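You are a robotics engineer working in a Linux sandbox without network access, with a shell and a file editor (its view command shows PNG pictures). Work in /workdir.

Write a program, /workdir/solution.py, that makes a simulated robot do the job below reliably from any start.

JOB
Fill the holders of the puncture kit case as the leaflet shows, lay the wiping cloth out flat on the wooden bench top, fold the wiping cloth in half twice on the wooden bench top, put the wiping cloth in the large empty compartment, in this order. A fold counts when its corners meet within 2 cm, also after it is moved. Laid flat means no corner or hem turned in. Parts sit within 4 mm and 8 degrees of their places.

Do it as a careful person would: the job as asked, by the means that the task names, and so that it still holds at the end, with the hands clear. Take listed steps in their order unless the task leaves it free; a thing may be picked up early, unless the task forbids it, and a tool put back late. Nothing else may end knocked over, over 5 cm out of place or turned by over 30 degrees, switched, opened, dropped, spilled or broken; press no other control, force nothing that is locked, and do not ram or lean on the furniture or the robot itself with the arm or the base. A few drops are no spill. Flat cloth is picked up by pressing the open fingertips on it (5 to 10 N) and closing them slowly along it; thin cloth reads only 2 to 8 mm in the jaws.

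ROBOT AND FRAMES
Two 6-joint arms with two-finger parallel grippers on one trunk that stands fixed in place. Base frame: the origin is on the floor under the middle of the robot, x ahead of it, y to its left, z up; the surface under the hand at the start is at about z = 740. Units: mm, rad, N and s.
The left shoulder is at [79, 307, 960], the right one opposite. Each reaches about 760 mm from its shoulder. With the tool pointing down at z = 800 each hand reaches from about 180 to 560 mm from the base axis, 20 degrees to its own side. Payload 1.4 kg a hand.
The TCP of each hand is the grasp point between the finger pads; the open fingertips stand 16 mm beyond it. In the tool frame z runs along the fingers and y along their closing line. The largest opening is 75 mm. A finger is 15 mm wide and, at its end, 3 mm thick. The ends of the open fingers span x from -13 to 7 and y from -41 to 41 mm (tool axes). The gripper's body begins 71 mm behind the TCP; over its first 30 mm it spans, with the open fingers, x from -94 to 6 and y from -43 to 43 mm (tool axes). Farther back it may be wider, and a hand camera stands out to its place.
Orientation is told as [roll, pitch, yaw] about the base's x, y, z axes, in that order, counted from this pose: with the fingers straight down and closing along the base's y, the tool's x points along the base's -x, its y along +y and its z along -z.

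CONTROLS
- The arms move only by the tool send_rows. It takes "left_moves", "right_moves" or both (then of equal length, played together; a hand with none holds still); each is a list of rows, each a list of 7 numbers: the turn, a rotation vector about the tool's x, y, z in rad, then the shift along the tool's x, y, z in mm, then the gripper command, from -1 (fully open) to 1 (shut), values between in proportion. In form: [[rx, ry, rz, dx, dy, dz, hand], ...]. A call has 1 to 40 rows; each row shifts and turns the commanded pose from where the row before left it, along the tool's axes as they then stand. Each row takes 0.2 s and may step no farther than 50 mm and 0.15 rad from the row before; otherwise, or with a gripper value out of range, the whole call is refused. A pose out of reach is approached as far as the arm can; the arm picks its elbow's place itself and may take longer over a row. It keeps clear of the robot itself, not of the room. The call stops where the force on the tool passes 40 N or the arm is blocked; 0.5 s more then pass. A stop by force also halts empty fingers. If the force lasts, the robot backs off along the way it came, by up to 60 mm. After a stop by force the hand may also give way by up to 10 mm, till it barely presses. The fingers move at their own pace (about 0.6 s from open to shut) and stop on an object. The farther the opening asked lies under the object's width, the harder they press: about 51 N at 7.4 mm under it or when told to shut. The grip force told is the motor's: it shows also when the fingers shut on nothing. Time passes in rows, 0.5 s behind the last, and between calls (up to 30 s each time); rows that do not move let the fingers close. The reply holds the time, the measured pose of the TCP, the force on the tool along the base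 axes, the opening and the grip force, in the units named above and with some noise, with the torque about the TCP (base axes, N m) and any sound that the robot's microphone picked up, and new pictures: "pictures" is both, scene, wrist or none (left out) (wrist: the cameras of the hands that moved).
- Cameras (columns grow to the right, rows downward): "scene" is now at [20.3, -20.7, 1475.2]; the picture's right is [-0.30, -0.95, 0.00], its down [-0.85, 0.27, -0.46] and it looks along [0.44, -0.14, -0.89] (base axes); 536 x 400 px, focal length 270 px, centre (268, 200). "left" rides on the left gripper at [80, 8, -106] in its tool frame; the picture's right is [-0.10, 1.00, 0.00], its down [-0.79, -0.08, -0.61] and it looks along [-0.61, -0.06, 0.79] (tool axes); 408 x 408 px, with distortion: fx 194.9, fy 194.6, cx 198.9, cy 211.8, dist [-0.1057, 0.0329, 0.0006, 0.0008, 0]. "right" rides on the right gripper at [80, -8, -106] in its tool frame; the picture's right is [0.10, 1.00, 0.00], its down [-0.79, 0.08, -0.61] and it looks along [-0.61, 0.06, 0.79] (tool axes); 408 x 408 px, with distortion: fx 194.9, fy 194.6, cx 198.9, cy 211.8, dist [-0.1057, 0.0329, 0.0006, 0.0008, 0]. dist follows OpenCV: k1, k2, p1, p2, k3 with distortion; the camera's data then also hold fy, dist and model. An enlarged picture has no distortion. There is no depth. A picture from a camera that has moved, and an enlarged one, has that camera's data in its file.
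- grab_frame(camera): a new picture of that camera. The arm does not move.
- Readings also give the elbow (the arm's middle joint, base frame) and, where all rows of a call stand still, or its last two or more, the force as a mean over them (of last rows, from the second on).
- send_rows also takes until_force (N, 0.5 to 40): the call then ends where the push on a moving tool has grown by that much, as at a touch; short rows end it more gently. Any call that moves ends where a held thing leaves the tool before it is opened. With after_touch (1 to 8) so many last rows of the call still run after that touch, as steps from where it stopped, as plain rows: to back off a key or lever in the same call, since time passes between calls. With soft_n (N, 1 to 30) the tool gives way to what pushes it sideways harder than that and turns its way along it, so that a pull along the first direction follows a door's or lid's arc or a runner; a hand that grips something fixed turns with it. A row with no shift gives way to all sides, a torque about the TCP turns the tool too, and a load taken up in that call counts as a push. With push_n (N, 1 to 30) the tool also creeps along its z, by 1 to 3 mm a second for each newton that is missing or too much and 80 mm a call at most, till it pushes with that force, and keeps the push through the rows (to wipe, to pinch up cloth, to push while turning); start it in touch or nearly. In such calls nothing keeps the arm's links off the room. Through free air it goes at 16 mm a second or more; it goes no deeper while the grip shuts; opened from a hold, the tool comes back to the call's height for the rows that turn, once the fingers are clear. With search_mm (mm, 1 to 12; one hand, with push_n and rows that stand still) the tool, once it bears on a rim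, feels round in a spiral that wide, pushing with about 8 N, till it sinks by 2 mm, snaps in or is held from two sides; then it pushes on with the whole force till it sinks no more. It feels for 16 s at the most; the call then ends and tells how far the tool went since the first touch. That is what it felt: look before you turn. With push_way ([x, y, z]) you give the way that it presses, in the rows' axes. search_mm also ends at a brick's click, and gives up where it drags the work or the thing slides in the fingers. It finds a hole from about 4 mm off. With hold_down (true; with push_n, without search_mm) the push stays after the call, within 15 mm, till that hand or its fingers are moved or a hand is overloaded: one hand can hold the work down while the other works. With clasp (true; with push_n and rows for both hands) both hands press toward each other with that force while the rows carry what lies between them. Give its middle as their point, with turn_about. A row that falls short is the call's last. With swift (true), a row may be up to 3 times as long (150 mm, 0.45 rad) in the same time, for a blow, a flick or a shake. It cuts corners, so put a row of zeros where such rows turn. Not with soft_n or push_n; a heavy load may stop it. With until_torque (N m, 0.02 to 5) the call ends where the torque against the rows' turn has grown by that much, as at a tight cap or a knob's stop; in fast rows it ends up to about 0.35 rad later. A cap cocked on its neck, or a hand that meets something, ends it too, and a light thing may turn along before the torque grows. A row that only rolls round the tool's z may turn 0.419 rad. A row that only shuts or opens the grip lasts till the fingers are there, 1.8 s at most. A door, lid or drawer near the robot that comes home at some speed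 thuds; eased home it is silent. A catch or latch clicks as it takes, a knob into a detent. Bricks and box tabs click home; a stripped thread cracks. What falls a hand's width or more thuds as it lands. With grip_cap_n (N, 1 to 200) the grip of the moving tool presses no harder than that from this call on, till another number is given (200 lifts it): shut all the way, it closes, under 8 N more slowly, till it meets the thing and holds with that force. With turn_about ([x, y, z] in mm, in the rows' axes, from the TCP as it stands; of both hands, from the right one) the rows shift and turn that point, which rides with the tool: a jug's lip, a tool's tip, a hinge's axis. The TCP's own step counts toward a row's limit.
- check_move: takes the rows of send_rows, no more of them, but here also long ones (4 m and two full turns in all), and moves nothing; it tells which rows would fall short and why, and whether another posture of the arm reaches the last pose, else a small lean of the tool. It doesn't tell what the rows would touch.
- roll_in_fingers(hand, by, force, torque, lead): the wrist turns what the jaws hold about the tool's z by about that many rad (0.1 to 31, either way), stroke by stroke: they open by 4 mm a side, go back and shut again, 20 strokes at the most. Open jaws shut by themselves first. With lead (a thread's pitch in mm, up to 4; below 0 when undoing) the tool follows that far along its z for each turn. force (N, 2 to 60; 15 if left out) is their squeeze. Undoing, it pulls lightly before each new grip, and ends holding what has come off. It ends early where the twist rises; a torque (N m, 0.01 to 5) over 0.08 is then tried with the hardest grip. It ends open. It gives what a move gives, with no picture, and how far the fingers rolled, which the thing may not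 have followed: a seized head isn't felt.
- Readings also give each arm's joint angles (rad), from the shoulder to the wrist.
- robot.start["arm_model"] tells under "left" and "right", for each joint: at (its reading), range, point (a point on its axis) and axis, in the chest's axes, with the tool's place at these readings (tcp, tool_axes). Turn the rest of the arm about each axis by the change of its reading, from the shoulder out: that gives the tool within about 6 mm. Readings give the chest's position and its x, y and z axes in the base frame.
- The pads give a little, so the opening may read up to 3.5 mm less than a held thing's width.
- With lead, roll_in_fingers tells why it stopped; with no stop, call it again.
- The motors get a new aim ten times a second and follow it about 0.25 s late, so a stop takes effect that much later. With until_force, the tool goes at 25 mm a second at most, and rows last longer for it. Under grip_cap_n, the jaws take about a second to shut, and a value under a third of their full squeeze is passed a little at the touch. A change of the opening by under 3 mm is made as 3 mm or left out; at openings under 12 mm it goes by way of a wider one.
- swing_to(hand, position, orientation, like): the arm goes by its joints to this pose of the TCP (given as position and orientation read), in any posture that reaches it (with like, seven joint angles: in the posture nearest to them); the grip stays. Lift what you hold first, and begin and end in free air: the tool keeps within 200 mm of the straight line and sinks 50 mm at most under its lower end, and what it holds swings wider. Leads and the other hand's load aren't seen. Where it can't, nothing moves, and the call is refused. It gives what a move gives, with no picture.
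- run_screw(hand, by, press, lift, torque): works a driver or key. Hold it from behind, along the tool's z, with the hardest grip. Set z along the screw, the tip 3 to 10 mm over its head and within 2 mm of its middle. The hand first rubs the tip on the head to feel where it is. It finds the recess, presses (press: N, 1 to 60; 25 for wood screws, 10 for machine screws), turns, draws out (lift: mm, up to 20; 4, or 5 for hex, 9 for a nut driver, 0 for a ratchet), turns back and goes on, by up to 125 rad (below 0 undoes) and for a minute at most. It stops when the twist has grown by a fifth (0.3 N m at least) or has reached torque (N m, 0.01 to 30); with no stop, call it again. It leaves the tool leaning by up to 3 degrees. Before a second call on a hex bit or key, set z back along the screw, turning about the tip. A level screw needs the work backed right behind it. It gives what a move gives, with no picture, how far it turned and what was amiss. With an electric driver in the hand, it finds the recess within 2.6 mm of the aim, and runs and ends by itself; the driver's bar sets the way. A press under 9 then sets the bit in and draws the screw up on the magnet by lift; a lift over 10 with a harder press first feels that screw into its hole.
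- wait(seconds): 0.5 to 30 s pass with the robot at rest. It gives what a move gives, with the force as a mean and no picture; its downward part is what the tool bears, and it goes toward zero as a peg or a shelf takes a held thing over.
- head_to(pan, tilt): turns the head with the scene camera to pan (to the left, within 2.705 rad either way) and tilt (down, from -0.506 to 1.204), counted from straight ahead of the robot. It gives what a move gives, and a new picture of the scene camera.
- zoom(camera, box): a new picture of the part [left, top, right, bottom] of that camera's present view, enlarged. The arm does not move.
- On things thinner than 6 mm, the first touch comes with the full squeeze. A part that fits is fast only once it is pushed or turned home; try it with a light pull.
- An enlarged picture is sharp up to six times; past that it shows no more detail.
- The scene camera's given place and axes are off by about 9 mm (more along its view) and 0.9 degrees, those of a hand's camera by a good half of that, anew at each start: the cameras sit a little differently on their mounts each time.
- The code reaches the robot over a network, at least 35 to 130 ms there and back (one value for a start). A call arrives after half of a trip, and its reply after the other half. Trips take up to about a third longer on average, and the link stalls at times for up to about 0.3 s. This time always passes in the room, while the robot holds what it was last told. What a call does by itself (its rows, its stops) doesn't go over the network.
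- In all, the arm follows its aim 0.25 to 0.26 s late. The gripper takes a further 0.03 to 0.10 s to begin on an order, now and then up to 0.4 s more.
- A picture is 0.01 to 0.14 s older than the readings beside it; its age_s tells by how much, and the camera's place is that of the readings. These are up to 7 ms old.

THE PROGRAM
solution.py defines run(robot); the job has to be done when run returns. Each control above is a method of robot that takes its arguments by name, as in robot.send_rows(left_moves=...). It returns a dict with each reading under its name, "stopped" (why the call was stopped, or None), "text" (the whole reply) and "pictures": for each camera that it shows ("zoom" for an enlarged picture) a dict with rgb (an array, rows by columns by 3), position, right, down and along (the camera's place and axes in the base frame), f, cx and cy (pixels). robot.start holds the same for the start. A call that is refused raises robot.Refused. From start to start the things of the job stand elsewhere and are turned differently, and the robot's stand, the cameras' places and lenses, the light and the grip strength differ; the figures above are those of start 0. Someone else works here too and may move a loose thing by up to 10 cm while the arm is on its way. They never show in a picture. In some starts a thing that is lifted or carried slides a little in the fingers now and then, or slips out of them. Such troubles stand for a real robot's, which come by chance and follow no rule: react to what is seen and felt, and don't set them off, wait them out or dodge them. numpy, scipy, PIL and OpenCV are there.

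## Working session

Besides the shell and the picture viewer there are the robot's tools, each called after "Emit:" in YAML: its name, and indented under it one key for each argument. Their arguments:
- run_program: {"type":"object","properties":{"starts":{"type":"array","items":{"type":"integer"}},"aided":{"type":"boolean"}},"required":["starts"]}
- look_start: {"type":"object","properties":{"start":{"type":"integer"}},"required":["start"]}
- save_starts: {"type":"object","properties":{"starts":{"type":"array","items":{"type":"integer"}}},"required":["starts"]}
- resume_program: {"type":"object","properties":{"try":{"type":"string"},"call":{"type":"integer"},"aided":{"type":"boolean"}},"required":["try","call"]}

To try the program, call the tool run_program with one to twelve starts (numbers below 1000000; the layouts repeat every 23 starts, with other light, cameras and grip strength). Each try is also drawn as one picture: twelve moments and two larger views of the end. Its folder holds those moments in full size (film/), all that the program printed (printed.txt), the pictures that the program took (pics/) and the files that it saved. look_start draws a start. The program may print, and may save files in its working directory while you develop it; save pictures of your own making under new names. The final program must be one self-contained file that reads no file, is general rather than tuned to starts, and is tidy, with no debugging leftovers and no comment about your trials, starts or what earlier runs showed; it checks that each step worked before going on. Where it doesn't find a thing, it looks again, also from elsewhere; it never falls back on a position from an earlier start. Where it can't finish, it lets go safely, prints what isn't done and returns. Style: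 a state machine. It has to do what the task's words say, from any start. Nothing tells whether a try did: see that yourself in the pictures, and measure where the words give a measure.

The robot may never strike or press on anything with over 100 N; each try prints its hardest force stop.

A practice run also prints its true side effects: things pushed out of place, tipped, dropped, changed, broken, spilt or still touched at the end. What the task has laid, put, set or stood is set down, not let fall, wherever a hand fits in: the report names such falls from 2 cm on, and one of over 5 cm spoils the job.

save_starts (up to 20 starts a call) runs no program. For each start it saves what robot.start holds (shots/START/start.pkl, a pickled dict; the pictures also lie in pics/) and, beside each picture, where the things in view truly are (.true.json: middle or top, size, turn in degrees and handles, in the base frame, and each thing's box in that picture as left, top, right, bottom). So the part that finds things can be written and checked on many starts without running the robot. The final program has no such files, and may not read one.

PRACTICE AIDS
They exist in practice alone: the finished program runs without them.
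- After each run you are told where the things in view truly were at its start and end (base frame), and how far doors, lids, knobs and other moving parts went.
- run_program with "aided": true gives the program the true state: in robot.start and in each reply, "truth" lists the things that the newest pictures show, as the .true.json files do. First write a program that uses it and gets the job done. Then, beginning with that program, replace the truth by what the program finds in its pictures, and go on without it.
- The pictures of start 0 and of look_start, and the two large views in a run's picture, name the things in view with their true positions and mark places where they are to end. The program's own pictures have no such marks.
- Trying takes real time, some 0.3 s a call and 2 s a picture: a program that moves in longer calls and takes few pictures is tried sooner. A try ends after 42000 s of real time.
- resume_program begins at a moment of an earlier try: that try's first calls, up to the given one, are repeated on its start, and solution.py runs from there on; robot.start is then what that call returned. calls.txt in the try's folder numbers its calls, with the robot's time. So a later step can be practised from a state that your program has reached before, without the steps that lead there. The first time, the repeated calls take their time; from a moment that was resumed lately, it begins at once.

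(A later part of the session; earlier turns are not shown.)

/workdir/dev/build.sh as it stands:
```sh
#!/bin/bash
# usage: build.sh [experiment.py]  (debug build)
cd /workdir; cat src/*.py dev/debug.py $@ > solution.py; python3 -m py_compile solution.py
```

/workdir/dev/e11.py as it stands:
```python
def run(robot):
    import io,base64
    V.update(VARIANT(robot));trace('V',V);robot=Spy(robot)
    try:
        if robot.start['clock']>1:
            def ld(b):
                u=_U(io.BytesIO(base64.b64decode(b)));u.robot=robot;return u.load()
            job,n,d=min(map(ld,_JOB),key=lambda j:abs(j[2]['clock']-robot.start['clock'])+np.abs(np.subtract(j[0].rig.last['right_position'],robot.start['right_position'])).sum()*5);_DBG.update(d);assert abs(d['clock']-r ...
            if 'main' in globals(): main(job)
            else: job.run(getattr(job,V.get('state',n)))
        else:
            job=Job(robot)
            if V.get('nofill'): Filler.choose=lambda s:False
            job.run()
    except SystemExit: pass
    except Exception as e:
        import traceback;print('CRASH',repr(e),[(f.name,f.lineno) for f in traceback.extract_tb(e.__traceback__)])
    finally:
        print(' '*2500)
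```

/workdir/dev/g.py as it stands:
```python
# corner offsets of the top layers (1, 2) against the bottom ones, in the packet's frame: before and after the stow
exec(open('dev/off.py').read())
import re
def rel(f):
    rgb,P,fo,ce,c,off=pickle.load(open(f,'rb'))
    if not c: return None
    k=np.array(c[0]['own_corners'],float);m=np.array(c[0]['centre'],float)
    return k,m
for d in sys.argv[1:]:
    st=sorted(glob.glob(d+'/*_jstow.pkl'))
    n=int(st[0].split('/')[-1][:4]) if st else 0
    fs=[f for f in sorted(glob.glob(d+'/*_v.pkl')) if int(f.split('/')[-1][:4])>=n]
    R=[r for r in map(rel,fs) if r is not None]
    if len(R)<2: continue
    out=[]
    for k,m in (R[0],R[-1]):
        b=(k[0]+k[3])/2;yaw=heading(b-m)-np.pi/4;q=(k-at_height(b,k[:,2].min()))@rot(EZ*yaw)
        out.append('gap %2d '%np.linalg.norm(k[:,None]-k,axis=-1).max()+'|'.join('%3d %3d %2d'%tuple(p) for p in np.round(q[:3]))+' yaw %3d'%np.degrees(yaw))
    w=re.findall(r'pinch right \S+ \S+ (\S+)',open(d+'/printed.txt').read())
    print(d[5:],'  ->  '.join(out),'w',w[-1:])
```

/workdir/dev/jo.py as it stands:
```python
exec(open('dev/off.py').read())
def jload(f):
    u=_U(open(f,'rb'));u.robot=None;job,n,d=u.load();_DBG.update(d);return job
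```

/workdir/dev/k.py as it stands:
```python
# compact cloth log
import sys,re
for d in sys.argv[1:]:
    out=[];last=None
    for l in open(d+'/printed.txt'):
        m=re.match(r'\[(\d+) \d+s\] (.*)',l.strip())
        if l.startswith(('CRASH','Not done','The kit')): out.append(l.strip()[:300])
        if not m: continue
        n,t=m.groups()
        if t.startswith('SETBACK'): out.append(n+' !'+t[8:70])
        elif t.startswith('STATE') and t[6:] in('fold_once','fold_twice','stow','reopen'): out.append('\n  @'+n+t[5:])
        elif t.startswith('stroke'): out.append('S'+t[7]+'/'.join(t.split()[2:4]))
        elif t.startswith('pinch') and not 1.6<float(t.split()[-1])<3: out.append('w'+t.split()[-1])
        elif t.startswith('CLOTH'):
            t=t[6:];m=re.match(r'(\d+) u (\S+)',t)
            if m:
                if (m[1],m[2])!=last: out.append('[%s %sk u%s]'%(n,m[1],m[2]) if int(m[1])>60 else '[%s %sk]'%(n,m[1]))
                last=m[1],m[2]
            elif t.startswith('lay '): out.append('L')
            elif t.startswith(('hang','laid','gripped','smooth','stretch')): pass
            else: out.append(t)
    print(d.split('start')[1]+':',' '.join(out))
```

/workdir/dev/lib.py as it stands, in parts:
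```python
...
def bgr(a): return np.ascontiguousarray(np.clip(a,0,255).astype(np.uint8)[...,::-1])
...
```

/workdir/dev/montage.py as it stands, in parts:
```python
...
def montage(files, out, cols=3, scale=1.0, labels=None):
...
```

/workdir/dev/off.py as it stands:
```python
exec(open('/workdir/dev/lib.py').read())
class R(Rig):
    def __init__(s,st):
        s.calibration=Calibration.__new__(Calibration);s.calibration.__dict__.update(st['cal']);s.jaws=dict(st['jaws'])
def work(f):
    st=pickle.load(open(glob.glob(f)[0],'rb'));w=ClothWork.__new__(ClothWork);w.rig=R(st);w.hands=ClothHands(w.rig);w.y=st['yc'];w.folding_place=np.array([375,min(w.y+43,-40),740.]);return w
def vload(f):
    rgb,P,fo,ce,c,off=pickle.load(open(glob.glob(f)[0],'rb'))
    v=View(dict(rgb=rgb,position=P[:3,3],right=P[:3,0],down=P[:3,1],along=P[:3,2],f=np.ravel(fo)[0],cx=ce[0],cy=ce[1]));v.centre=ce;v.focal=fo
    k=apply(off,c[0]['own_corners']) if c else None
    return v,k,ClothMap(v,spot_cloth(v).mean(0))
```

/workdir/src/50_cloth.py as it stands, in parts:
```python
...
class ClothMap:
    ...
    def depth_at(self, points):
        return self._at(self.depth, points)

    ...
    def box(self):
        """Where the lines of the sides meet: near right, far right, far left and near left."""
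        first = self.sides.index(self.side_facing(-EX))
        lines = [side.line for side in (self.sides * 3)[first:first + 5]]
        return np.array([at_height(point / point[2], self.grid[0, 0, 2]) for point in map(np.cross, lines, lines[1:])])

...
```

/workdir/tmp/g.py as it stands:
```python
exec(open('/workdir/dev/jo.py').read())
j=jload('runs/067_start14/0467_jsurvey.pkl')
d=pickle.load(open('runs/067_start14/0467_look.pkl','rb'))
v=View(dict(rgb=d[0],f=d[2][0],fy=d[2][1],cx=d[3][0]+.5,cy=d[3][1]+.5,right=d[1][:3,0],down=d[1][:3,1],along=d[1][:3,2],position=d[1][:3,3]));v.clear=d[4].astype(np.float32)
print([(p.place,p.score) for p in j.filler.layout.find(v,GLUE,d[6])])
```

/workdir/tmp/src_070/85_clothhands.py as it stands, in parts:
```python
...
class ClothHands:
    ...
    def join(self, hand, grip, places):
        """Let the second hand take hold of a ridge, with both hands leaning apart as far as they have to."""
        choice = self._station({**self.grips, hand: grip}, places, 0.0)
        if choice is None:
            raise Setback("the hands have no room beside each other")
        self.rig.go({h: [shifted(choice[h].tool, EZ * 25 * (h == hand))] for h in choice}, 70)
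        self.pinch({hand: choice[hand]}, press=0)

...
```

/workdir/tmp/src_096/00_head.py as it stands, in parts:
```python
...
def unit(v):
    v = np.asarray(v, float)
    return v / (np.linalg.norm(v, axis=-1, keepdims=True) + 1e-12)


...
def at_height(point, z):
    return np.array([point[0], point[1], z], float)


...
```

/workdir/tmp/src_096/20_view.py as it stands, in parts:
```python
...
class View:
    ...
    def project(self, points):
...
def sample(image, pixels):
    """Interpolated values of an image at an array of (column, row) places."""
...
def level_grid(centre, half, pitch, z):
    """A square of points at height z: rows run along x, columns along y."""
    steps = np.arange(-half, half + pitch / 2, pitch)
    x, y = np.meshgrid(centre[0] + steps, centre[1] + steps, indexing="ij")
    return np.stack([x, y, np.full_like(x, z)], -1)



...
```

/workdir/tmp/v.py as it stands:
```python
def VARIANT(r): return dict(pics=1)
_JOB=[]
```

```bash
cd /workdir && python3 dev/k.py runs/100_start{93,94,97,101,103,106,109,111,112,113,114} | cut -c1-420; python3 dev/g.py runs/100*
```

```text
93: 77 !the tyre lever is not where it was seen 553 !the case did not slide into place [573 25k] Sl7/9 [589 45k] Sr9/9 [604 51k] Sr6/6 [620 61k u6.6] Sb2/2 [644 73k u1.3] Sl2/2 [658 75k u1.2] 
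  @658 fold_once [690 37k] pairs 28 0 -3|-1 6 -5 sides 134 278 138 271 
  @690 fold_twice pairs 28 0 -3|-1 6 -5 held 14 18 down gap 23 4 -6 3|-14 4 11|3 4 15|6 -3 1 [708 19k] gap 23 4 -7 3|-14 6 10|4 4 14|6 -4 1 sides 143 130 141 132 
  @708 stow gap 23 4 -7 3|-14 6 10|4 4 14|6 -4 1 w8.6 [728 19k] gap 28 3 4 8|-17 -4 16|11 -7 20|4 7 5 sides 138 150 136 139 in 85 5 -9 0 [754 18k] The kit is packed.
94: 332 !a move was stopped: stopped in row 5 (left hand): the held thi 346 !the spoke key is not where it was seen 365 !a move was stopped: stopped in row 5 (left hand): the held thi [507 21k] Sl8/9 [521 58k] Sr9/9 [536 62k u5.8] Sr6/6 [550 60k] Sb2/2 [570 74k u1.7] Sb2/2 [590 75k u1.4] Sr2/2 [605 74k u1.3] 
  @605 fold_once [637 37k] pairs -1 -4 -4|-1 -3 -2 sides 137 276 141 268 
  @637 fold_twice pairs -1 -4 -4|-1 -3 -2 held 10 15 down gap 14 -1 3 3|-1 -1 11|3 -2 15|-1 -1 1 [655 19k] gap 14 -2 3 3|-1 -1 12|3 -2 15|-1 -1 1 sides 144 131 150 133 
  @655 stow gap 14 -2 3 3|-1 -1 12|3 -2 15|-1 -1 1 w8.8 [675 18k] gap 19 1 7 8|-6 -1 17|3 -10 18|2 3 5 sides 138 124 141 142 in 85 -9 5 2 [694 19k] The kit is packed.
97: 147 !a move was stopped: stopped in row 2 (right hand): the held th [395 21k] Sl7/9 [409 44k] Sr9/9 [423 47k] Sr6/6 [437 58k] Sb2/2 [458 72k u2.3] Sb2/2 [478 74k u0.6] 
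  @478 fold_once [510 36k] pairs -2 -8 -1|-8 -4 -4 sides 134 277 135 270 
  @510 fold_twice pairs -2 -8 -1|-8 -4 -4 held 7 17 down gap 17 -2 1 2|1 3 8|5 3 11|-5 -7 1 [528 20k] gap 16 -1 1 2|2 3 8|5 3 11|-5 -6 1 sides 141 128 151 143 
  @528 stow [531 20k] gap 16 -1 1 2|2 3 8|5 3 11|-5 -6 1 w3.3 [549 18k] gap 12 0 2 7|1 1 14|3 0 16|-3 -3 5 sides 147 101 137 159 in 84 -7 4 0 586 !the case did not slide into place [596 19k] The kit is packed.
101: 375 !the spoke key is not where it was seen 384 !the spoke key is not where it was seen 405 !the spoke key is not where it was seen 423 !there is no way to grip the spoke key 443 !the spoke key is not where it was seen 463 !the spoke key is not where it was seen 500 !the spoke key is not where it was seen 509 !the spoke key is not where it was seen 527 !there is no way to grip the spoke key [725 23k] Sr9/9 [739 
  @795 fold_once [832 37k] pairs 0 1 -2|-3 0 -5 sides 129 277 143 277 
  @832 fold_twice pairs 0 1 -2|-3 0 -5 held 3 17 down gap 8 0 -2 3|-1 5 5|4 0 6|-2 -2 1 [850 19k] gap 8 0 -2 3|-1 5 5|4 0 6|-2 -2 1 sides 143 137 143 133 
  @850 stow [853 19k] gap 8 0 -2 3|-1 5 5|4 0 6|-2 -2 1 w8.6 [869 17k] gap 12 1 0 7|-4 5 10|4 -5 12|-1 0 5 sides 123 130 142 118 in 85 -6 3 0 [888 19k] The kit is packed.
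103: [390 23k] Sl8/9 [404 44k] Sr9/9 [419 48k] Sr6/6 [432 58k] Sb2/2 [452 72k u2.1] Sb2/2 [474 73k u1.3] Sr2/2 [489 74k u1.4] 
  @489 fold_once [492 74k u1.5] [522 36k] pairs -2 -5 -4|-3 -2 -3 sides 127 272 145 274 
  @522 fold_twice pairs -2 -5 -4|-3 -2 -3 held 7 20 down gap 14 1 3 3|-2 -1 12|2 -1 15|0 -2 1 [540 19k] gap 15 1 3 3|-3 0 12|1 -2 16|0 -2 1 sides 144 127 145 139 
  @540 stow gap 15 1 3 3|-3 0 12|1 -2 16|0 -2 1 w7.9 [560 18k] gap 21 4 6 8|-6 1 17|0 -11 20|3 3 5 sides 136 142 140 130 in 92 -16 6 2 The kit is packed.
106: [435 21k] Sl5/9 [450 39k] Sr9/9 [464 42k] Sr6/6 [478 63k u5.0] Sb2/2 [499 72k u1.9] Sr2/2 [513 73k u1.7] Sl2/2 [527 73k u1.4] 
  @527 fold_once [558 37k] pairs 1 -7 -2|-2 -2 -3 sides 134 272 142 269 
  @558 fold_twice pairs 1 -7 -2|-2 -2 -3 held 5 17 down gap 20 0 1 3|-4 1 15|3 1 21|0 -2 1 [576 20k] gap 20 0 1 3|-4 0 16|3 1 21|1 -2 1 sides 144 132 147 142 
  @576 stow gap 20 0 1 3|-4 0 16|3 1 21|1 -2 1 w3.2 [595 18k] gap 23 2 7 8|-8 -5 22|4 -6 25|1 5 5 sides 136 120 137 138 in 82 2 10 2 [622 19k] The kit is packed.
109: [371 24k] Sl6/9 [385 48k] Sr9/9 [399 48k] Sr6/6 [413 57k] Sb2/2 [434 73k u1.8] Sb2/2 [458 75k u0.7] 
  @458 fold_once [492 38k] pairs 7 -7 -12|-2 -3 -4 sides 134 277 143 274 
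  @492 fold_twice pairs 7 -7 -12|-2 -3 -4 held 8 15 down gap 13 -2 -1 3|0 2 5|6 3 6|-3 -5 1 [510 20k] gap 12 -2 0 3|0 2 5|5 3 6|-3 -5 1 sides 145 130 148 142 
  @510 stow gap 12 -2 0 3|0 2 5|5 3 6|-3 -5 1 w3.1 [529 18k] gap 8 -1 0 7|-1 2 9|3 1 11|-1 -4 5 sides 144 107 132 154 in 84 -7 2 0 [548 19k] The kit is packed.
111: [402 24k] Sr9/9 [419 45k] Sr6/6 [433 60k] Sb2/2 [453 69k u3.8] Sb2/2 [475 75k u1.0] 
  @475 fold_once [508 38k] pairs -2 -9 -1|-1 -3 -4 sides 134 277 142 273 
  @508 fold_twice pairs -2 -9 -1|-1 -3 -4 held 4 15 down gap 17 -1 -2 3|-1 2 10|4 5 14|-2 -5 1 [526 19k] gap 16 -1 -2 3|-1 2 11|4 4 14|-1 -5 1 sides 143 134 148 133 
  @526 stow gap 16 -1 -2 3|-1 2 11|4 4 14|-1 -5 1 w3.7 [547 17k] gap 15 4 2 7|-5 4 17|-3 -5 10|4 -1 5 sides 137 117 137 145 in 88 -8 3 0 [565 18k] The kit is packed.
112: [440 22k] Sr9/9 [455 46k] Sr6/6 [469 58k] Sb2/2 [490 69k u3.4] Sb2/2 [510 75k u0.7] 
  @510 fold_once [541 37k] pairs 2 -3 -2|-1 -1 -3 sides 133 277 142 267 
  @541 fold_twice pairs 2 -3 -2|-1 -1 -3 held 7 14 down gap 8 -1 -1 3|-2 4 5|4 1 6|-1 -3 1 [559 19k] gap 8 -1 -1 3|-2 3 5|4 2 6|-1 -3 1 sides 144 135 145 134 
  @559 stow gap 8 -1 -1 3|-2 3 5|4 2 6|-1 -3 1 w8.1 [578 17k] gap 11 1 2 7|-4 3 9|3 -5 11|0 0 5 sides 105 145 152 120 in 81 -5 9 0 [596 19k] The kit is packed.
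113: 161 !the tyre lever does not sit in its holder [516 20k] Sr9/9 [531 60k] Sr6/6 [546 62k u6.2] Sb2/2 [566 75k u1.1] 
  @566 fold_once [569 75k u1.0] [599 37k] pairs -2 -7 -1|-1 -2 -4 sides 134 279 141 264 
  @599 fold_twice pairs -2 -7 -1|-1 -2 -4 held 8 11 down gap 14 0 0 3|-3 1 11|2 3 14|1 -3 1 [617 19k] gap 13 1 0 3|-4 1 11|1 2 14|1 -3 1 sides 144 134 142 134 
  @617 stow gap 13 1 0 3|-4 1 11|1 2 14|1 -3 1 w7.7 [636 19k] gap 16 1 4 7|-7 1 17|5 -8 10|2 2 5 sides 132 133 142 142 in 93 -10 10 2 The kit is packed.
114: 282 !a move was stopped: stopped in row 5 (left hand): the held thi [394 24k] Sl9/9 [408 61k u6.1] Sr6/6 [422 63k u5.8] Sb2/2 [443 74k u0.6] 
  @443 fold_once [476 37k] pairs -1 -7 -1|-2 -4 -4 sides 133 277 142 274 
  @476 fold_twice pairs -1 -7 -1|-2 -4 -4 held 7 17 down gap 14 -1 0 3|-1 2 7|5 3 10|-2 -6 1 [494 19k] gap 14 -1 0 3|-1 2 7|4 4 10|-2 -6 1 sides 143 130 146 130 
  @494 stow gap 14 -1 0 3|-1 2 7|4 4 10|-2 -6 1 w3.2 [515 18k] gap 16 0 4 7|-4 4 15|4 -10 13|-1 1 5 sides 127 134 149 135 in 84 -7 -4 0 [533 19k] The kit is packed.
100_start101 gap  8   1   0  2|  0   7  4|  5   3  5 yaw  -1  ->  gap 12   0   0  2| -2   6  5|  3  -6  7 yaw  22 w ['8.6']
100_start103 gap 15   0   3  2| -3  -2 11|  1  -2 15 yaw  -3  ->  gap 22   0   2  3| -9  -5 12| -2 -17 15 yaw  -4 w ['7.9']
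100_start106 gap 20   0   1  2| -5   0 15|  3   2 20 yaw  -3  ->  gap 21   0   1  3|-11  -7 17|  1 -12 19 yaw  15 w ['3.2']
100_start109 gap 12   0   3  2|  2   5  4|  7   6  5 yaw  -1  ->  gap  8   1   2  2|  0   3  4|  4   2  6 yaw   0 w ['3.1']
100_start110 gap 184  20 -53 14| -8 -121 14|-164 -55 16 yaw   7  ->  gap 239 -26  27  0|  9 -61  0|-41 -211 10 yaw  21 w ['2.7']
100_start111 gap 16   0   1  2|  0   5 10|  5   8 13 yaw  -3  ->  gap 15   0   1  2| -9   0 12| -6  -8  5 yaw  -6 w ['3.7']
100_start112 gap  8   0   1  2| -1   5  4|  5   4  5 yaw  -1  ->  gap 10   0   1  2| -4   3  4|  1  -7  6 yaw  18 w ['8.1']
100_start113 gap 13   0   1  2| -5   2 10|  0   3 13 yaw  -2  ->  gap 15   0   1  2|-10  -1 12|  1 -11  5 yaw  16 w ['7.7']
100_start114 gap 14   0   3  2|  0   5  6|  5   7  9 yaw  -1  ->  gap 16   0   1  2| -4   1 10|  4 -12  8 yaw  -1 w ['3.2']
100_start93 gap 23  -1  -2  2|-20   8  9| -2   9 13 yaw  -6  ->  gap 28   0  -1  3|-23   4 12| -1 -14 15 yaw  24 w ['8.6']
100_start94 gap 14   0   2  2|  0  -2 11|  4  -3 14 yaw   2  ->  gap 20  -1   2  3| -7  -6 12|  2 -15 13 yaw   4 w ['8.8']
100_start97 gap 16   1   4  1|  4   6  7|  7   6 10 yaw   0  ->  gap 10   1   2  2|  2   3  8|  4   1  9 yaw   5 w ['3.3']
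```

```bash
cd /workdir && ls runs/100_start110 | head -100 | tr '\n' ' '; cat dev/tops.py; grep -n "SETBACK\|STATE" runs/100_start110/printed.txt | head -60 | cut -c1-160
```

```text
0003_jfind_case.pkl 0009_jcalibrate.pkl 0039_jsurvey.pkl 0045_case.pkl 0047_look.pkl 0050_look.pkl 0063_hold.pkl 0069_jsurvey.pkl 0076_case.pkl 0078_look.pkl 0081_look.pkl 0090_hold.pkl 0094_case.pkl 0094_hold.pkl 0117_case.pkl 0117_check.pkl 0117_jsurvey.pkl 0124_case.pkl 0124_check.pkl 0126_look.pkl 0128_look.pkl 0146_hold.pkl 0152_jsurvey.pkl 0159_case.pkl 0159_check.pkl 0161_look.pkl 0163_look.pkl 0174_hold.pkl 0178_case.pkl 0178_hold.pkl 0195_case.pkl 0195_check.pkl 0195_jsurvey.pkl 0202_case.pkl 0202_check.pkl 0204_look.pkl 0214_hold.pkl 0219_jsurvey.pkl 0226_case.pkl 0226_check.pkl 0228_look.pkl 0243_hold.pkl 0247_case.pkl 0247_hold.pkl 0266_case.pkl 0266_check.pkl 0266_jsurvey.pkl 0273_case.pkl 0273_check.pkl 0275_look.pkl 0286_hold.pkl 0291_jsurvey.pkl 0298_case.pkl 0298_check.pkl 0300_look.pkl 0312_hold.pkl 0316_case.pkl 0316_hold.pkl 0340_case.pkl 0340_check.pkl 0340_jsurvey.pkl 0347_case.pkl 0347_check.pkl 0349_look.pkl 0359_hold.pkl 0363_case.pkl 0363_hold.pkl 0380_case.pkl 0380_check.pkl 0380_jsurvey.pkl 0387_case.pkl 0387_check.pkl 0389_look.pkl 0400_hold.pkl 0404_case.pkl 0404_hold.pkl 0428_case.pkl 0428_check.pkl 0428_jsurvey.pkl 0435_case.pkl 0435_check.pkl 0437_look.pkl 0448_hold.pkl 0453_jsurvey.pkl 0460_case.pkl 0460_check.pkl 0467_look.pkl 0469_look.pkl 0479_hold.pkl 0483_case.pkl 0483_hold.pkl 0502_case.pkl 0502_check.pkl 0502_jsurvey.pkl 0509_case.pkl 0509_check.pkl 0509_jmake_room.pkl 0517_jspread.pkl 0521_top.jpg 0521_v.pkl import sys,glob,cv2,os
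sys.path.insert(0,'/workdir/dev');from montage import montage
# tops.py pattern size cols dirs...
pat,size,cols=sys.argv[1],int(sys.argv[2]),int(sys.argv[3]);fs=[]
if os.path.exists('/workdir/tmp/m.png'): os.remove('/workdir/tmp/m.png')
for d in sys.argv[4:]: fs+=sorted(sum([glob.glob(f'{d}/{p}.jpg') for p in pat.split(',')],[]))
def fit(i): k=size/max(i.shape[:2]);return cv2.resize(i,None,fx=k,fy=k,interpolation=cv2.INTER_AREA if k<1 else cv2.INTER_CUBIC)
montage([fit(cv2.imread(f)) for f in fs],'/workdir/tmp/m.png',cols,1,[f.split('start')[1][:-4] for f in fs])
2:[3 0s] STATE find_case
7:[9 5s] STATE calibrate
42:[39 46s] STATE survey
115:[69 100s] STATE survey
208:[117 176s] STATE survey
278:[152 236s] STATE survey
365:[195 306s] STATE survey
417:[219 354s] STATE survey
515:[266 424s] STATE survey
571:[291 468s] STATE survey
674:[340 542s] STATE survey
762:[380 607s] STATE survey
866:[428 680s] STATE survey
929:[453 731s] STATE survey
1041:[502 826s] STATE survey
1076:[509 832s] STATE make_room
1086:[517 861s] STATE spread
1102:[532 888s] STATE spread
1117:[546 908s] STATE spread
1158:[575 953s] STATE spread
1197:[604 1001s] STATE spread
1213:[619 1023s] STATE spread
1251:[647 1071s] STATE spread
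1267:[662 1093s] STATE spread
1291:[683 1128s] STATE spread
1306:[697 1145s] STATE spread
1343:[727 1191s] STATE spread
1360:[742 1208s] STATE spread
1380:[761 1241s] STATE spread
1395:[775 1258s] STATE spread
1415:[794 1290s] STATE spread
1432:[809 1307s] STATE spread
1454:[828 1341s] STATE spread
1469:[842 1358s] STATE spread
1507:[870 1406s] STATE spread
1546:[899 1455s] STATE spread
1573:[919 1482s] STATE spread
1600:[939 1508s] STATE spread
1618:[954 1528s] STATE spread
1635:[968 1545s] STATE spread
1650:[982 1562s] STATE spread
1667:[996 1577s] STATE spread
1682:[1010 1595s] STATE spread
1725:[1039 1641s] STATE spread
1740:[1054 1662s] STATE spread
1743:[1058 1666s] STATE fold_once
1780:[1086 1702s] STATE inspect
1785:[1090 1707s] STATE fold_twice
1796:[1104 1724s] STATE inspect
1801:[1108 1728s] STATE reopen
1802:[1108 1728s] STATE spread
1816:[1121 1743s] STATE spread
1847:[1149 1784s] STATE spread
1862:[1163 1801s] STATE spread
1883:[1182 1839s] STATE spread
1903:[1201 1881s] STATE spread
1924:[1221 1919s] STATE spread
1945:[1240 1950s] STATE spread
1960:[1254 1966s] STATE spread
1980:[1273 2000s] STATE spread
```

```bash
cd /workdir && python3 dev/tops.py '*top' 200 8 runs/100_start110
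```

```text
(no output)
```

View /workdir/tmp/m.png

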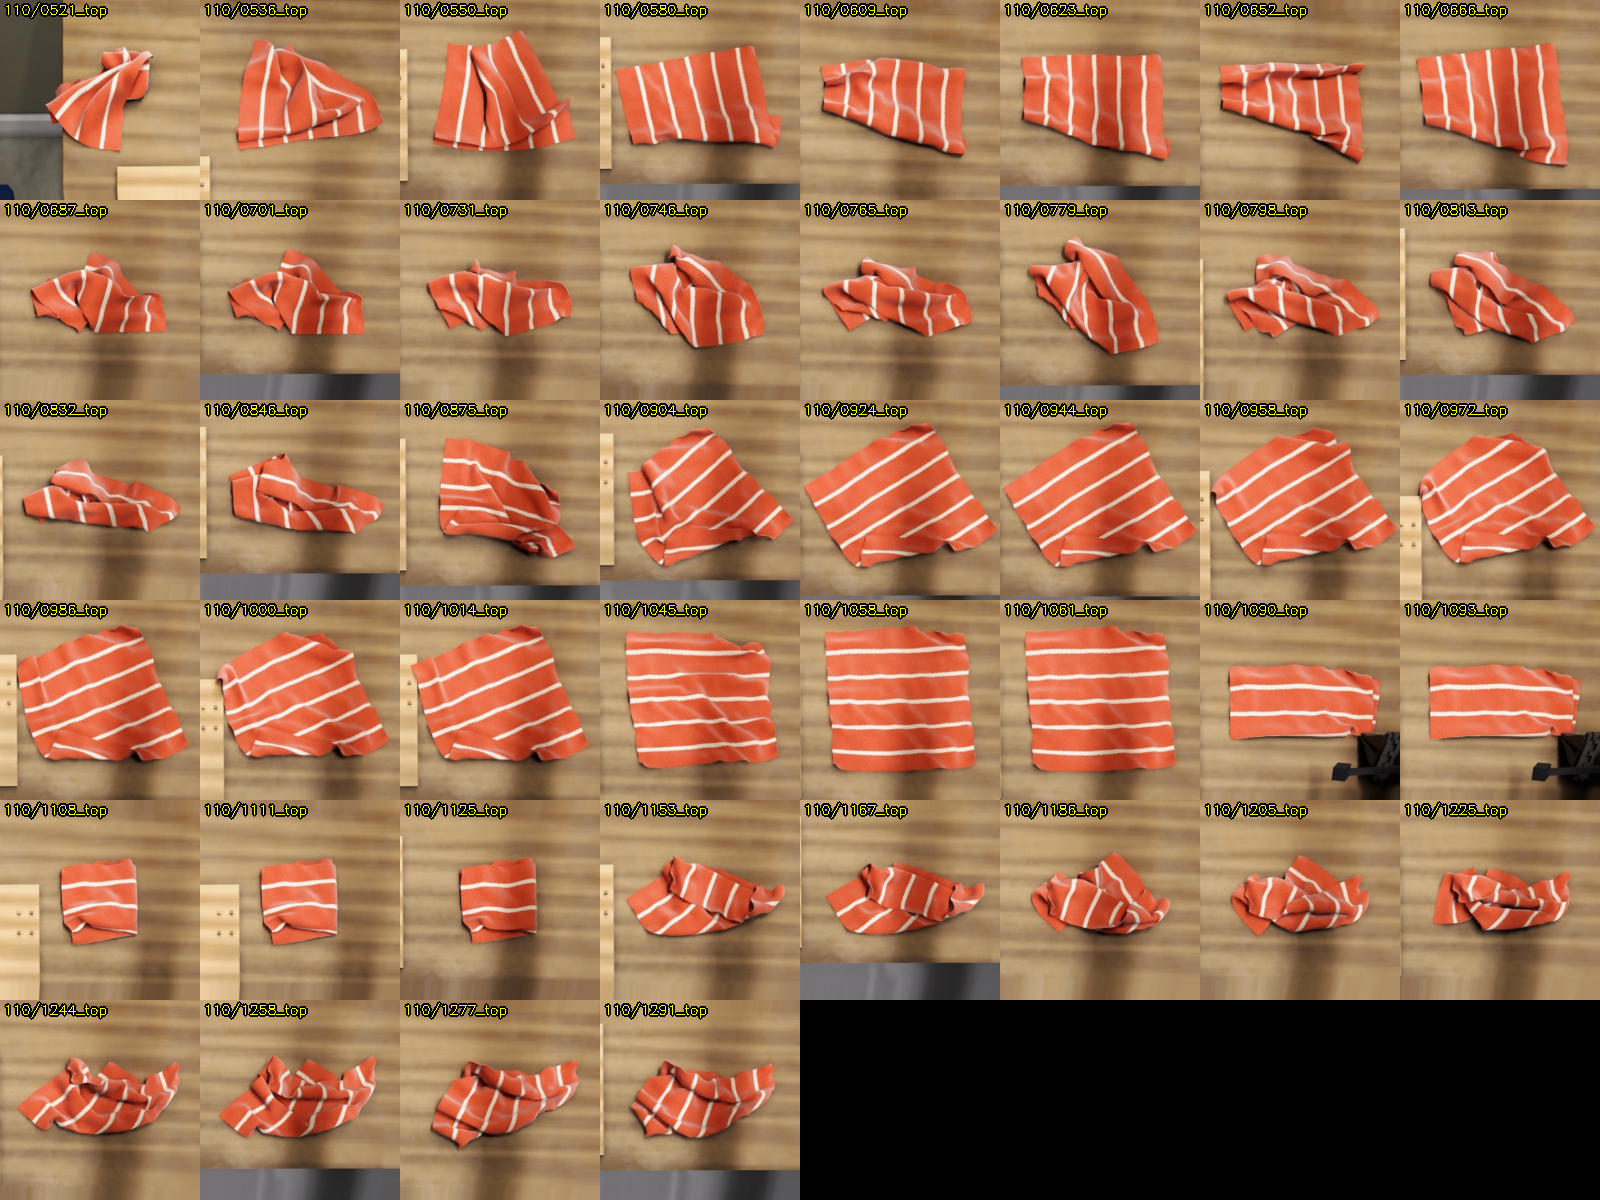

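```bash
cd /workdir && cat tmp/x10.py; cat dev/g.py; ls -d runs/098* runs/099*; for d in runs/098* runs/099*; do echo $d; grep -h "gap\|pinch" $d/printed.txt | cut -c1-200 | head -14; done
```

```text
def rel(rig,tag):
    rig.robot.grab_frame(camera='right');c=thing('wiping cloth')[0]
    k=np.array(c['own_corners'],float);m=np.array(c['centre'],float)
    b=(k[0]+k[3])/2;yaw=heading(b-m)-np.pi/4;q=(k-at_height(b,k[:,2].min()))@rot(EZ*yaw)
    trace('REL',tag,'gap %2d '%np.linalg.norm(k[:,None]-k,axis=-1).max()+'|'.join('%3d %3d %2d'%tuple(p) for p in np.round(q[1:3]))+' yaw %3d'%np.degrees(yaw),rig.width('right'))
    snap('st',rig.zoom_on(apply(_DBG['off'],m),125).rgb)
def main(job):
    rig=job.rig;old=ClothHands.carry;oj=Rig.work_jaws
    def wj(s,*a,**k): oj(s,*a,**k);rel(rig,'jaws')
    Rig.work_jaws=wj
    def carry(s,sts,speed=100.0):
        rel(rig,'lifted')
        for i in range(0,len(sts),2):
            old(s,sts[i:i+2],speed);rel(rig,str(i))
    ClothHands.carry=carry
    job.cloth.stow();rel(rig,'end')
# corner offsets of the top layers (1, 2) against the bottom ones, in the packet's frame: before and after the stow
exec(open('dev/off.py').read())
import re
def rel(f):
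    rgb,P,fo,ce,c,off=pickle.load(open(f,'rb'))
    if not c: return None
    k=np.array(c[0]['own_corners'],float);m=np.array(c[0]['centre'],float)
    return k,m
for d in sys.argv[1:]:
    st=sorted(glob.glob(d+'/*_jstow.pkl'))
    n=int(st[0].split('/')[-1][:4]) if st else 0
    fs=[f for f in sorted(glob.glob(d+'/*_v.pkl')) if int(f.split('/')[-1][:4])>=n]
    R=[r for r in map(rel,fs) if r is not None]
    if len(R)<2: continue
    out=[]
    for k,m in (R[0],R[-1]):
        b=(k[0]+k[3])/2;yaw=heading(b-m)-np.pi/4;q=(k-at_height(b,k[:,2].min()))@rot(EZ*yaw)
        out.append('gap %2d '%np.linalg.norm(k[:,None]-k,axis=-1).max()+'|'.join('%3d %3d %2d'%tuple(p) for p in np.round(q[:3]))+' yaw %3d'%np.degrees(yaw))
    w=re.findall(r'pinch right \S+ \S+ (\S+)',open(d+'/printed.txt').read())
    print(d[5:],'  ->  '.join(out),'w',w[-1:])
runs/098_start74
runs/099_start71
runs/098_start74
[211 266s] REL jaws gap 13  -3  -1 10| -2  -2 13 yaw  -1 8.5
[213 267s] pinch right -0.01 0.0 7.8
[214 267s] REL lifted gap 13  -4  -2 10| -2  -2 13 yaw  -3 7.8
[217 270s] REL 0 gap 11  -4   0 10| -3  -2 11 yaw  39 7.5
[220 272s] REL 2 gap 14  -7  -2 13| -2  -9  8 yaw  57 3.1
[223 273s] REL 4 gap 14  -6  -1 13| -1  -9  8 yaw  51 3.1
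[226 275s] REL 6 gap 14  -6  -1 13| -1  -9  8 yaw  40 3.1
[229 278s] REL 8 gap 13  -5   2 10|  0  -8  9 yaw  28 3.1
[232 280s] REL 10 gap 15  -8  -2 13| -3 -13  8 yaw  15 3.4
[236 282s] REL jaws gap 14  -8  -2 13| -2 -12  7 yaw  15 29.6
[240 284s] REL end gap 15  -8  -2 13| -2 -14  7 yaw  15 29.6
runs/099_start71
[222 300s] REL jaws gap 20  -9  -5 11|  0 -15 14 yaw   0 4.3
[224 301s] pinch right -0.0 0.0 3.6
[225 301s] REL lifted gap 20  -9  -5 11|  0 -15 14 yaw   0 3.6
[228 304s] REL 0 gap 21  -8  -6 11|  0 -17 14 yaw  35 3.3
[231 306s] REL 2 gap 20  -9  -6 11|  0 -16 14 yaw  42 3.3
[234 308s] REL 4 gap 20  -9  -6 11|  0 -16 14 yaw  35 3.3
[237 310s] REL 6 gap 20  -9  -6 11|  1 -15 14 yaw  18 3.3
[240 312s] REL 8 gap 32  -7  -2 20|  2 -13 30 yaw   7 3.3
[243 315s] REL 10 gap 23 -12 -10 12| -3 -20 14 yaw  -4 3.3
[247 317s] REL jaws gap 22 -12  -9 12| -1 -19 14 yaw  -3 29.7
[251 319s] REL end gap 23 -12  -9 12| -1 -20 14 yaw  -3 29.7
```

```bash
cd /workdir && cat dev/j.sh; ls dev; sed -n 1,200p dev/dbg*.py 2>/dev/null | head -5; grep -n "^def \|^class " solution.py | sed -n '/trace/p;/tc/p'
```

```text
#!/bin/bash
# j.sh "variant dict args" [job pkl [experiment.py]]  : debug build of the whole job
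cd /workdir; echo "def VARIANT(r): return dict($1)" > tmp/v.py
echo "_JOB=[]" >> tmp/v.py; for f in $2; do echo "_JOB.append('$(base64 -w0 $f)')" >> tmp/v.py; done
dev/build.sh tmp/v.py dev/e11.py $3
armfit.py
armfit2.py
armfit3.py
arms.py
ba.py
base0.py
build.sh
c.sh
casefit.py
corners.py
debug.py
deck.py
e1.py
e10.py
e11.py
e2.py
e3.py
e4.py
e5.py
e6.py
e7.py
e8.py
e9.py
embed.py
f.py
f.sh
f2.py
fake.py
fing.py
fits.py
g.py
j.sh
jo.py
k.py
k0.py
l.sh
lib.py
m.sh
mont.py
montage.py
off.py
p.sh
p1.py
p2.py
p3.py
p4.py
p5.py
p6.py
p7.py
pic.py
pr.py
release.py
seg.py
shape.py
st.py
sub.py
sw.py
t.py
tops.py
x.py
y.py
430:def level_grid(centre, half, pitch, z):
610:def match(image, usable, kernel):
768:def patches(view, shapes, T, border=9.0):
889:def cloth_mask(rgb, seen, pitch, least=0.19):
1168:def dark_peak(patch):
2813:def trace(*a, level=1):
2841:def _tc():
2847:def trace_cloth(m):
2853:def trace_map(m,p):
2855:def trace_hand(rig,h,T=None):
2859:def trace_hang(rig):
2869:def trace_fit(tag,v,kind,T):
2871:def trace_case(v,T):
2878:def trace_seat(f,tag,case,target):
2891:def trace_state(job,state):
2902:def trace_end(job):
2906:def tc(rig,tag,cam='right'):
2913:def trace_wide(rig,h):
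2915:def trace_views(rig,tag,h='right'):
2920:def trace_swing(w,cloth,start):
```

```bash
cd /workdir && cat dev/corners.py dev/off.py; cat dev/e11.py
```

```text
exec(open('/workdir/dev/lib.py').read())
ims=[];L=[]
for f in sys.argv[2:]:
    v,(t,off)=loadview(f);k=apply(off,t[0]['own_corners'])
    for i in map(int,sys.argv[1]):
        g=level_grid(k[i]+unit(k.mean(0)-k[i])*22,44,0.5,742);ims.append(bgr(sample(v.rgb,v.project(g)))[::-1,::-1].copy());L.append(f.split('start')[1][:-6]+' z%d'%(k[i,2]-740))
montage(ims,'/workdir/tmp/m.png',8,1,L)
exec(open('/workdir/dev/lib.py').read())
class R(Rig):
    def __init__(s,st):
        s.calibration=Calibration.__new__(Calibration);s.calibration.__dict__.update(st['cal']);s.jaws=dict(st['jaws'])
def work(f):
    st=pickle.load(open(glob.glob(f)[0],'rb'));w=ClothWork.__new__(ClothWork);w.rig=R(st);w.hands=ClothHands(w.rig);w.y=st['yc'];w.folding_place=np.array([375,min(w.y+43,-40),740.]);return w
def vload(f):
    rgb,P,fo,ce,c,off=pickle.load(open(glob.glob(f)[0],'rb'))
    v=View(dict(rgb=rgb,position=P[:3,3],right=P[:3,0],down=P[:3,1],along=P[:3,2],f=np.ravel(fo)[0],cx=ce[0],cy=ce[1]));v.centre=ce;v.focal=fo
    k=apply(off,c[0]['own_corners']) if c else None
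    return v,k,ClothMap(v,spot_cloth(v).mean(0))
def run(robot):
    import io,base64
    V.update(VARIANT(robot));trace('V',V);robot=Spy(robot)
    try:
        if robot.start['clock']>1:
            def ld(b):
                u=_U(io.BytesIO(base64.b64decode(b)));u.robot=robot;return u.load()
            job,n,d=min(map(ld,_JOB),key=lambda j:abs(j[2]['clock']-robot.start['clock'])+np.abs(np.subtract(j[0].rig.last['right_position'],robot.start['right_position'])).sum()*5);_DBG.update(d);assert abs(d['clock']-robot.start['clock'])<5,'stale';job.rig.last=robot.wait(seconds=0.5)
            if 'main' in globals(): main(job)
            else: job.run(getattr(job,V.get('state',n)))
        else:
            job=Job(robot)
            if V.get('nofill'): Filler.choose=lambda s:False
            job.run()
    except SystemExit: pass
    except Exception as e:
        import traceback;print('CRASH',repr(e),[(f.name,f.lineno) for f in traceback.extract_tb(e.__traceback__)])
    finally:
        print(' '*2500)
```

```bash
cd /workdir && cat > tmp/c1.py <<'E'
exec(open('/workdir/dev/off.py').read())
ims=[];L=[]
for d in sys.argv[1:]:
    fs=sorted(glob.glob(d+'/*_jfold_once.pkl'))
    if not fs: continue
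    n=int(fs[0].split('/')[-1][:4])
    f=[f for f in sorted(glob.glob(d+'/*_v.pkl')) if int(f.split('/')[-1][:4])>=n][0]
    v,k,m=vload(f);b=m.box[[2,1,0,3]]
    s=int(d.split('start')[1])
    print('%3d L%-2d'%(s,s%23),'|'.join('%3d %3d %2d'%tuple(np.round(p)) for p in k-at_height(b,740)),' blunt',np.round(-m.depth_at(b)).astype(int),'u%.1f'%m.unevenness)
    g=level_grid(k[1]+unit(k.mean(0)-k[1])*15,44,0.45,742);ims.append(bgr(sample(v.rgb,v.project(g)))[::-1,::-1].copy());L.append('%d L%d'%(s,s%23))
montage(ims,'/workdir/tmp/m.png',8,1,L)
E
python3 tmp/c1.py runs/100* runs/097*
```

```text
Traceback (most recent call last):
  File "/workdir/tmp/c1.py", line 10, in <module>
    print('%3d L%-2d'%(s,s%23),'|'.join('%3d %3d %2d'%tuple(np.round(p)) for p in k-at_height(b,740)),' blunt',np.round(-m.depth_at(b)).astype(int),'u%.1f'%m.unevenness)
                                                                                    ~~~~~~~~~^^^^^^^
  File "/workdir/src/00_head.py", line 45, in at_height
    return np.array([point[0], point[1], z], float)
           ~~~~~~~~^^^^^^^^^^^^^^^^^^^^^^^^^^^^^^^^
ValueError: setting an array element with a sequence. The requested array has an inhomogeneous shape after 1 dimensions. The detected shape was (3,) + inhomogeneous part.
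```

View /workdir/tmp/m.png

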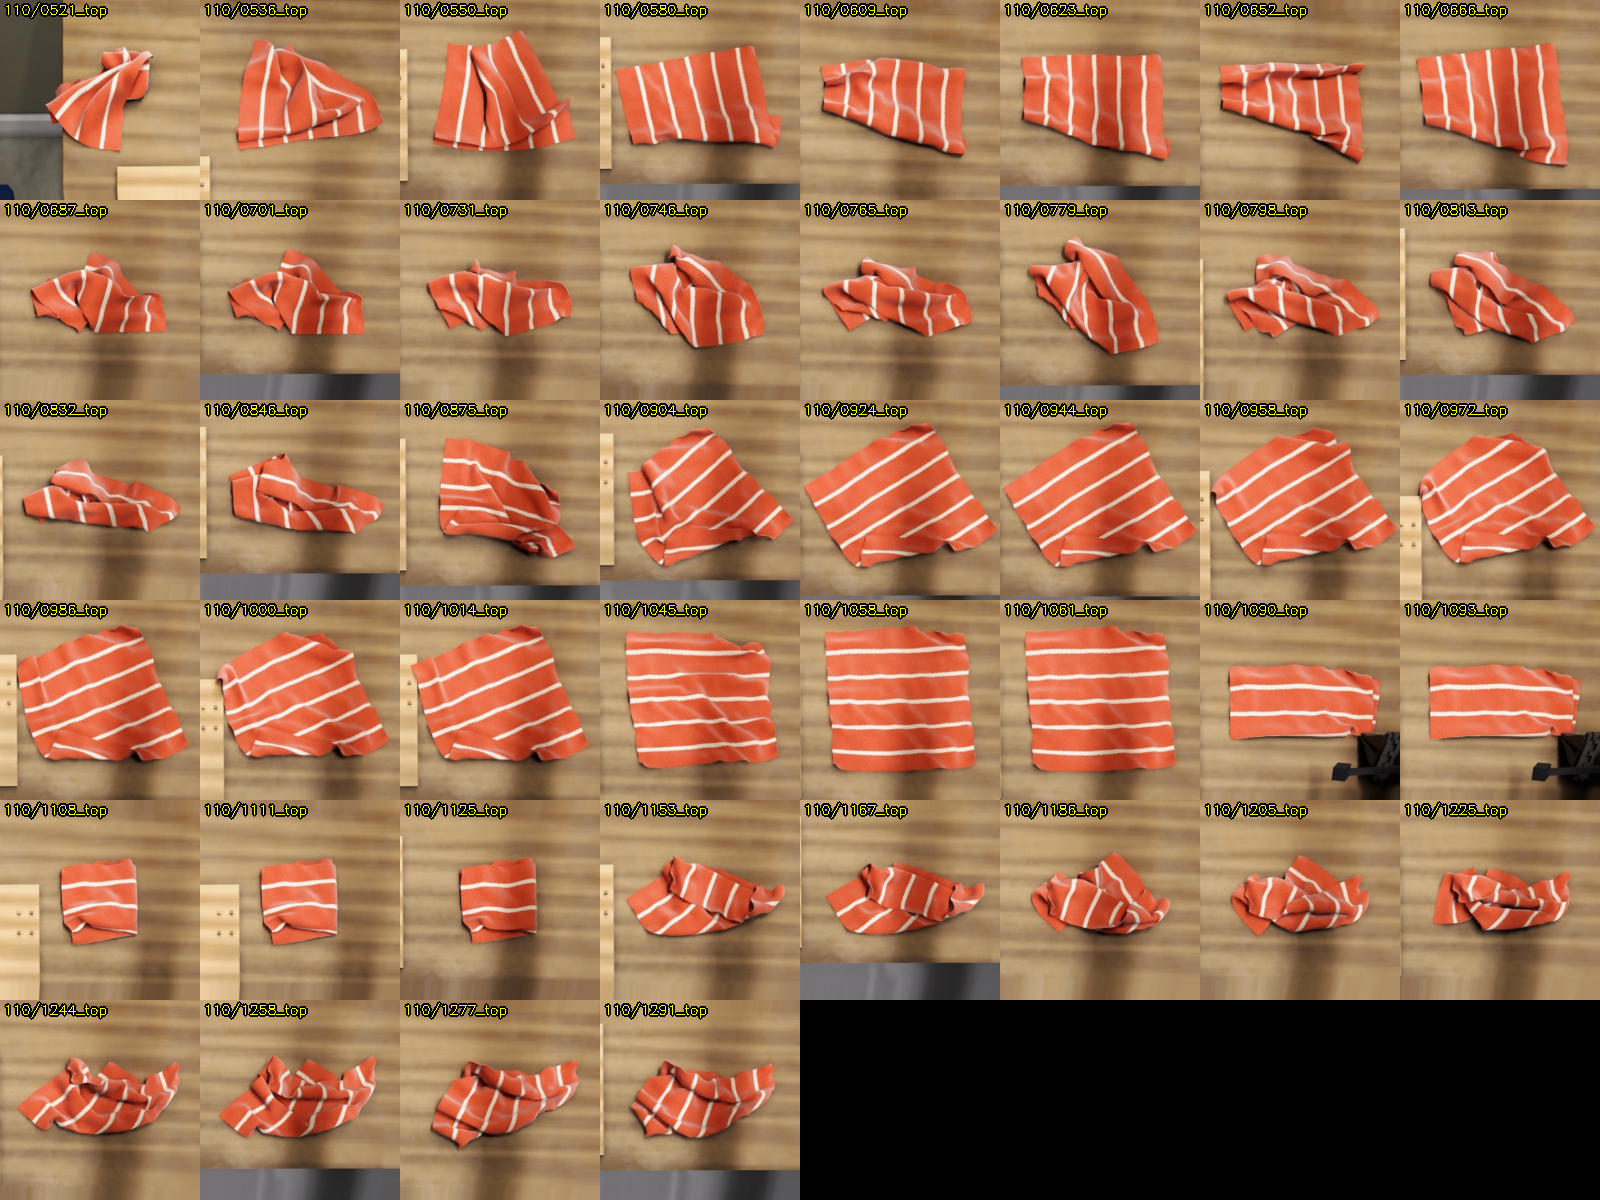

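```bash
cd /workdir && rm tmp/m.png; sed -i 's/k-at_height(b,740)/k-b+[0,0,2]/' tmp/c1.py && python3 tmp/c1.py runs/100* runs/097*
```

```text
101 L9    2   4  3| -1   2  3|  1  -2  4|  4  -6  1  blunt [-1  4 -1  6] u0.6
103 L11   2   3  2|-10   6  1|  1  12 12|  3  -1  1  blunt [-1 10 11  3] u1.4
106 L14   3   0  2| -4   7  1| -4  15 17|  5  -4  1  blunt [ 0  9 10  6] u1.4
109 L17   2  -1  2| -9   4 12|  0   2  4|  1  -4  2  blunt [0 3 2 5] u0.7
110 L18  -2  -2  1|-260 245 12|  7   1 10|253 -228  1  blunt [ 6 10  7 11] u1.7
111 L19  -1   3  3| -7   6  1|  0  -1  3|  3  -5  1  blunt [2 8 0 6] u1.0
112 L20  -3   3  2| -1   2  1|  1   1  4|  2  -5  1  blunt [2 3 2 4] u0.7
113 L21   1   1  3| -4   4  1|  2   2  4|  1  -3  1  blunt [0 6 4 2] u1.1
114 L22   0   2  3| -2   4  1|  0  -1  3|  3  -3  1  blunt [0 5 0 5] u0.6
 93 L1   20  -1  2|  7   6  1| 11  10 14| 16  -3  1  blunt [4 8 5 5] u1.2
 94 L2    1   2  1| -4   6  1|  5   6 10|  3  -1  1  blunt [-1  5  8  3] u1.3
 97 L5    2   5  3| -1   4  1|  1   1  3|  3  -1  1  blunt [-2  6  2  4] u0.6
 70 L1    2   2  2| -6   6  1|  2   6 13|  2  -2  1  blunt [-1  8  7  3] u1.2
 71 L2    4  -2  2|-10   0  1| -1   5 12|  7  -3  1  blunt [2 9 5 7] u1.1
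 74 L5    5   2  3| -1   2  1|  0   0  3|  1  -4  1  blunt [-3  5  2  4] u0.7
 75 L6    0   2  3| -2   5  1|  3   0  4|  3  -5  2  blunt [-1  6  2  5] u0.7
 78 L9    1   4  3|  2   3  3|  4  -1  4|  4  -5  1  blunt [-1  1  3  6] u0.6
 79 L10  -2  -1  3| -6   3  2| -2   1  4|  0  -2  1  blunt [2 6 2 2] u0.7
 80 L11   1   0  2| -7   4  1|  1   5  1|  4  -3  1  blunt [0 7 6 5] u1.1
 82 L13   3   3  1| -1   5  1|  0  -1  3|  3  -3  1  blunt [-2  5 -1  5] u0.6
 83 L14   2  -1  2|  0   7  1| -1   8 18| -2  -7  1  blunt [0 7 6 4] u1.1
 88 L19  -4   5  3| -9   4  1|  2   0  4|  2  -4  1  blunt [2 8 3 5] u1.2
 89 L20   3  -1  2|  0   0  1| -1   2  3|  1  -3  1  blunt [0 3 3 3] u0.7
 90 L21   3   1  3| -5   4  1|  0  -1  4| -1  -4  1  blunt [-2  7  0  2] u1.0
```

View /workdir/tmp/m.png

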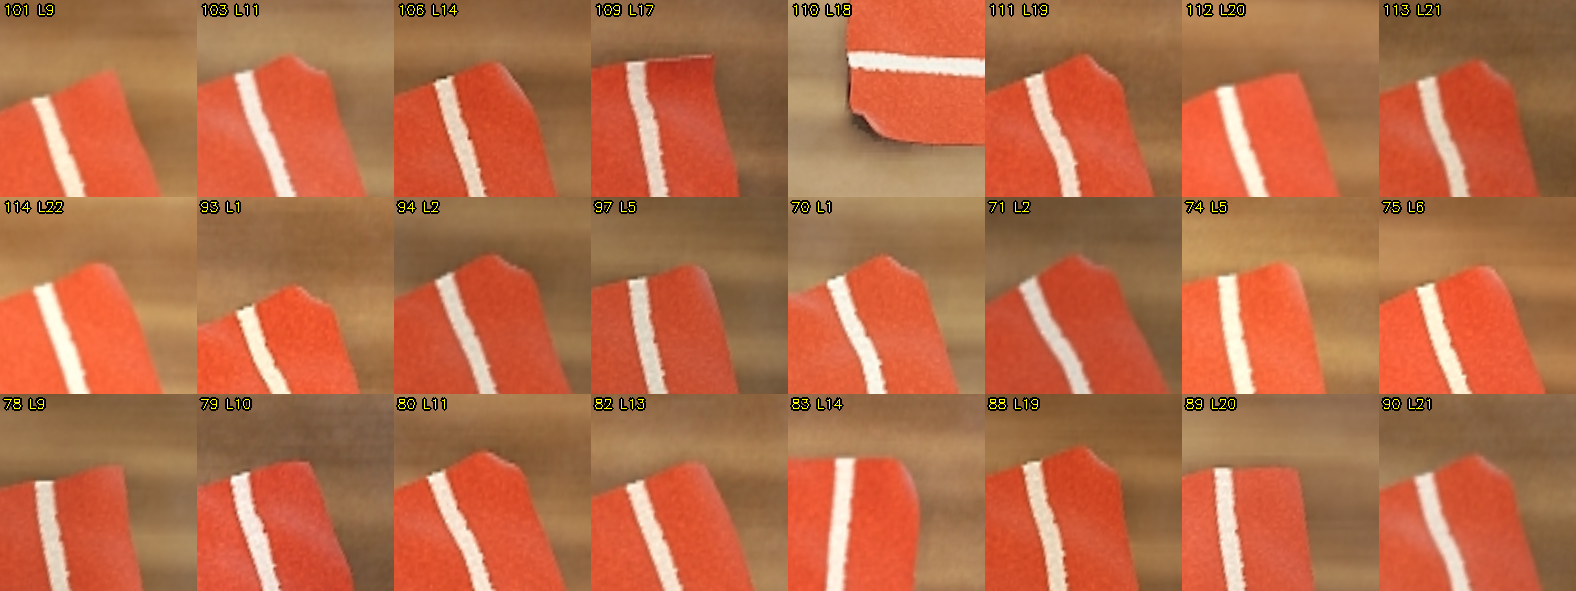

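```bash
cd /workdir && rm tmp/m.png; cat > tmp/c2.py <<'E'
exec(open('/workdir/dev/off.py').read())
ims=[];L=[];c=int(sys.argv[1])
for d in sys.argv[2:]:
    s=int(d.split('start')[1])
    for f in sorted(glob.glob(d+'/*_v.pkl'))[:6]:
        v,k,m=vload(f)
        g=level_grid(k[c]+unit(k.mean(0)-k[c])*20,60,0.6,744);ims.append(bgr(sample(v.rgb,v.project(g)))[::-1,::-1].copy());L.append('%d L%d z%d'%(s,s%23,k[c,2]-740))
montage(ims,'/workdir/tmp/m.png',6,1,L)
E
python3 tmp/c2.py 2 runs/100_start{93,94,103,106,97}
```

```text
(no output)
```

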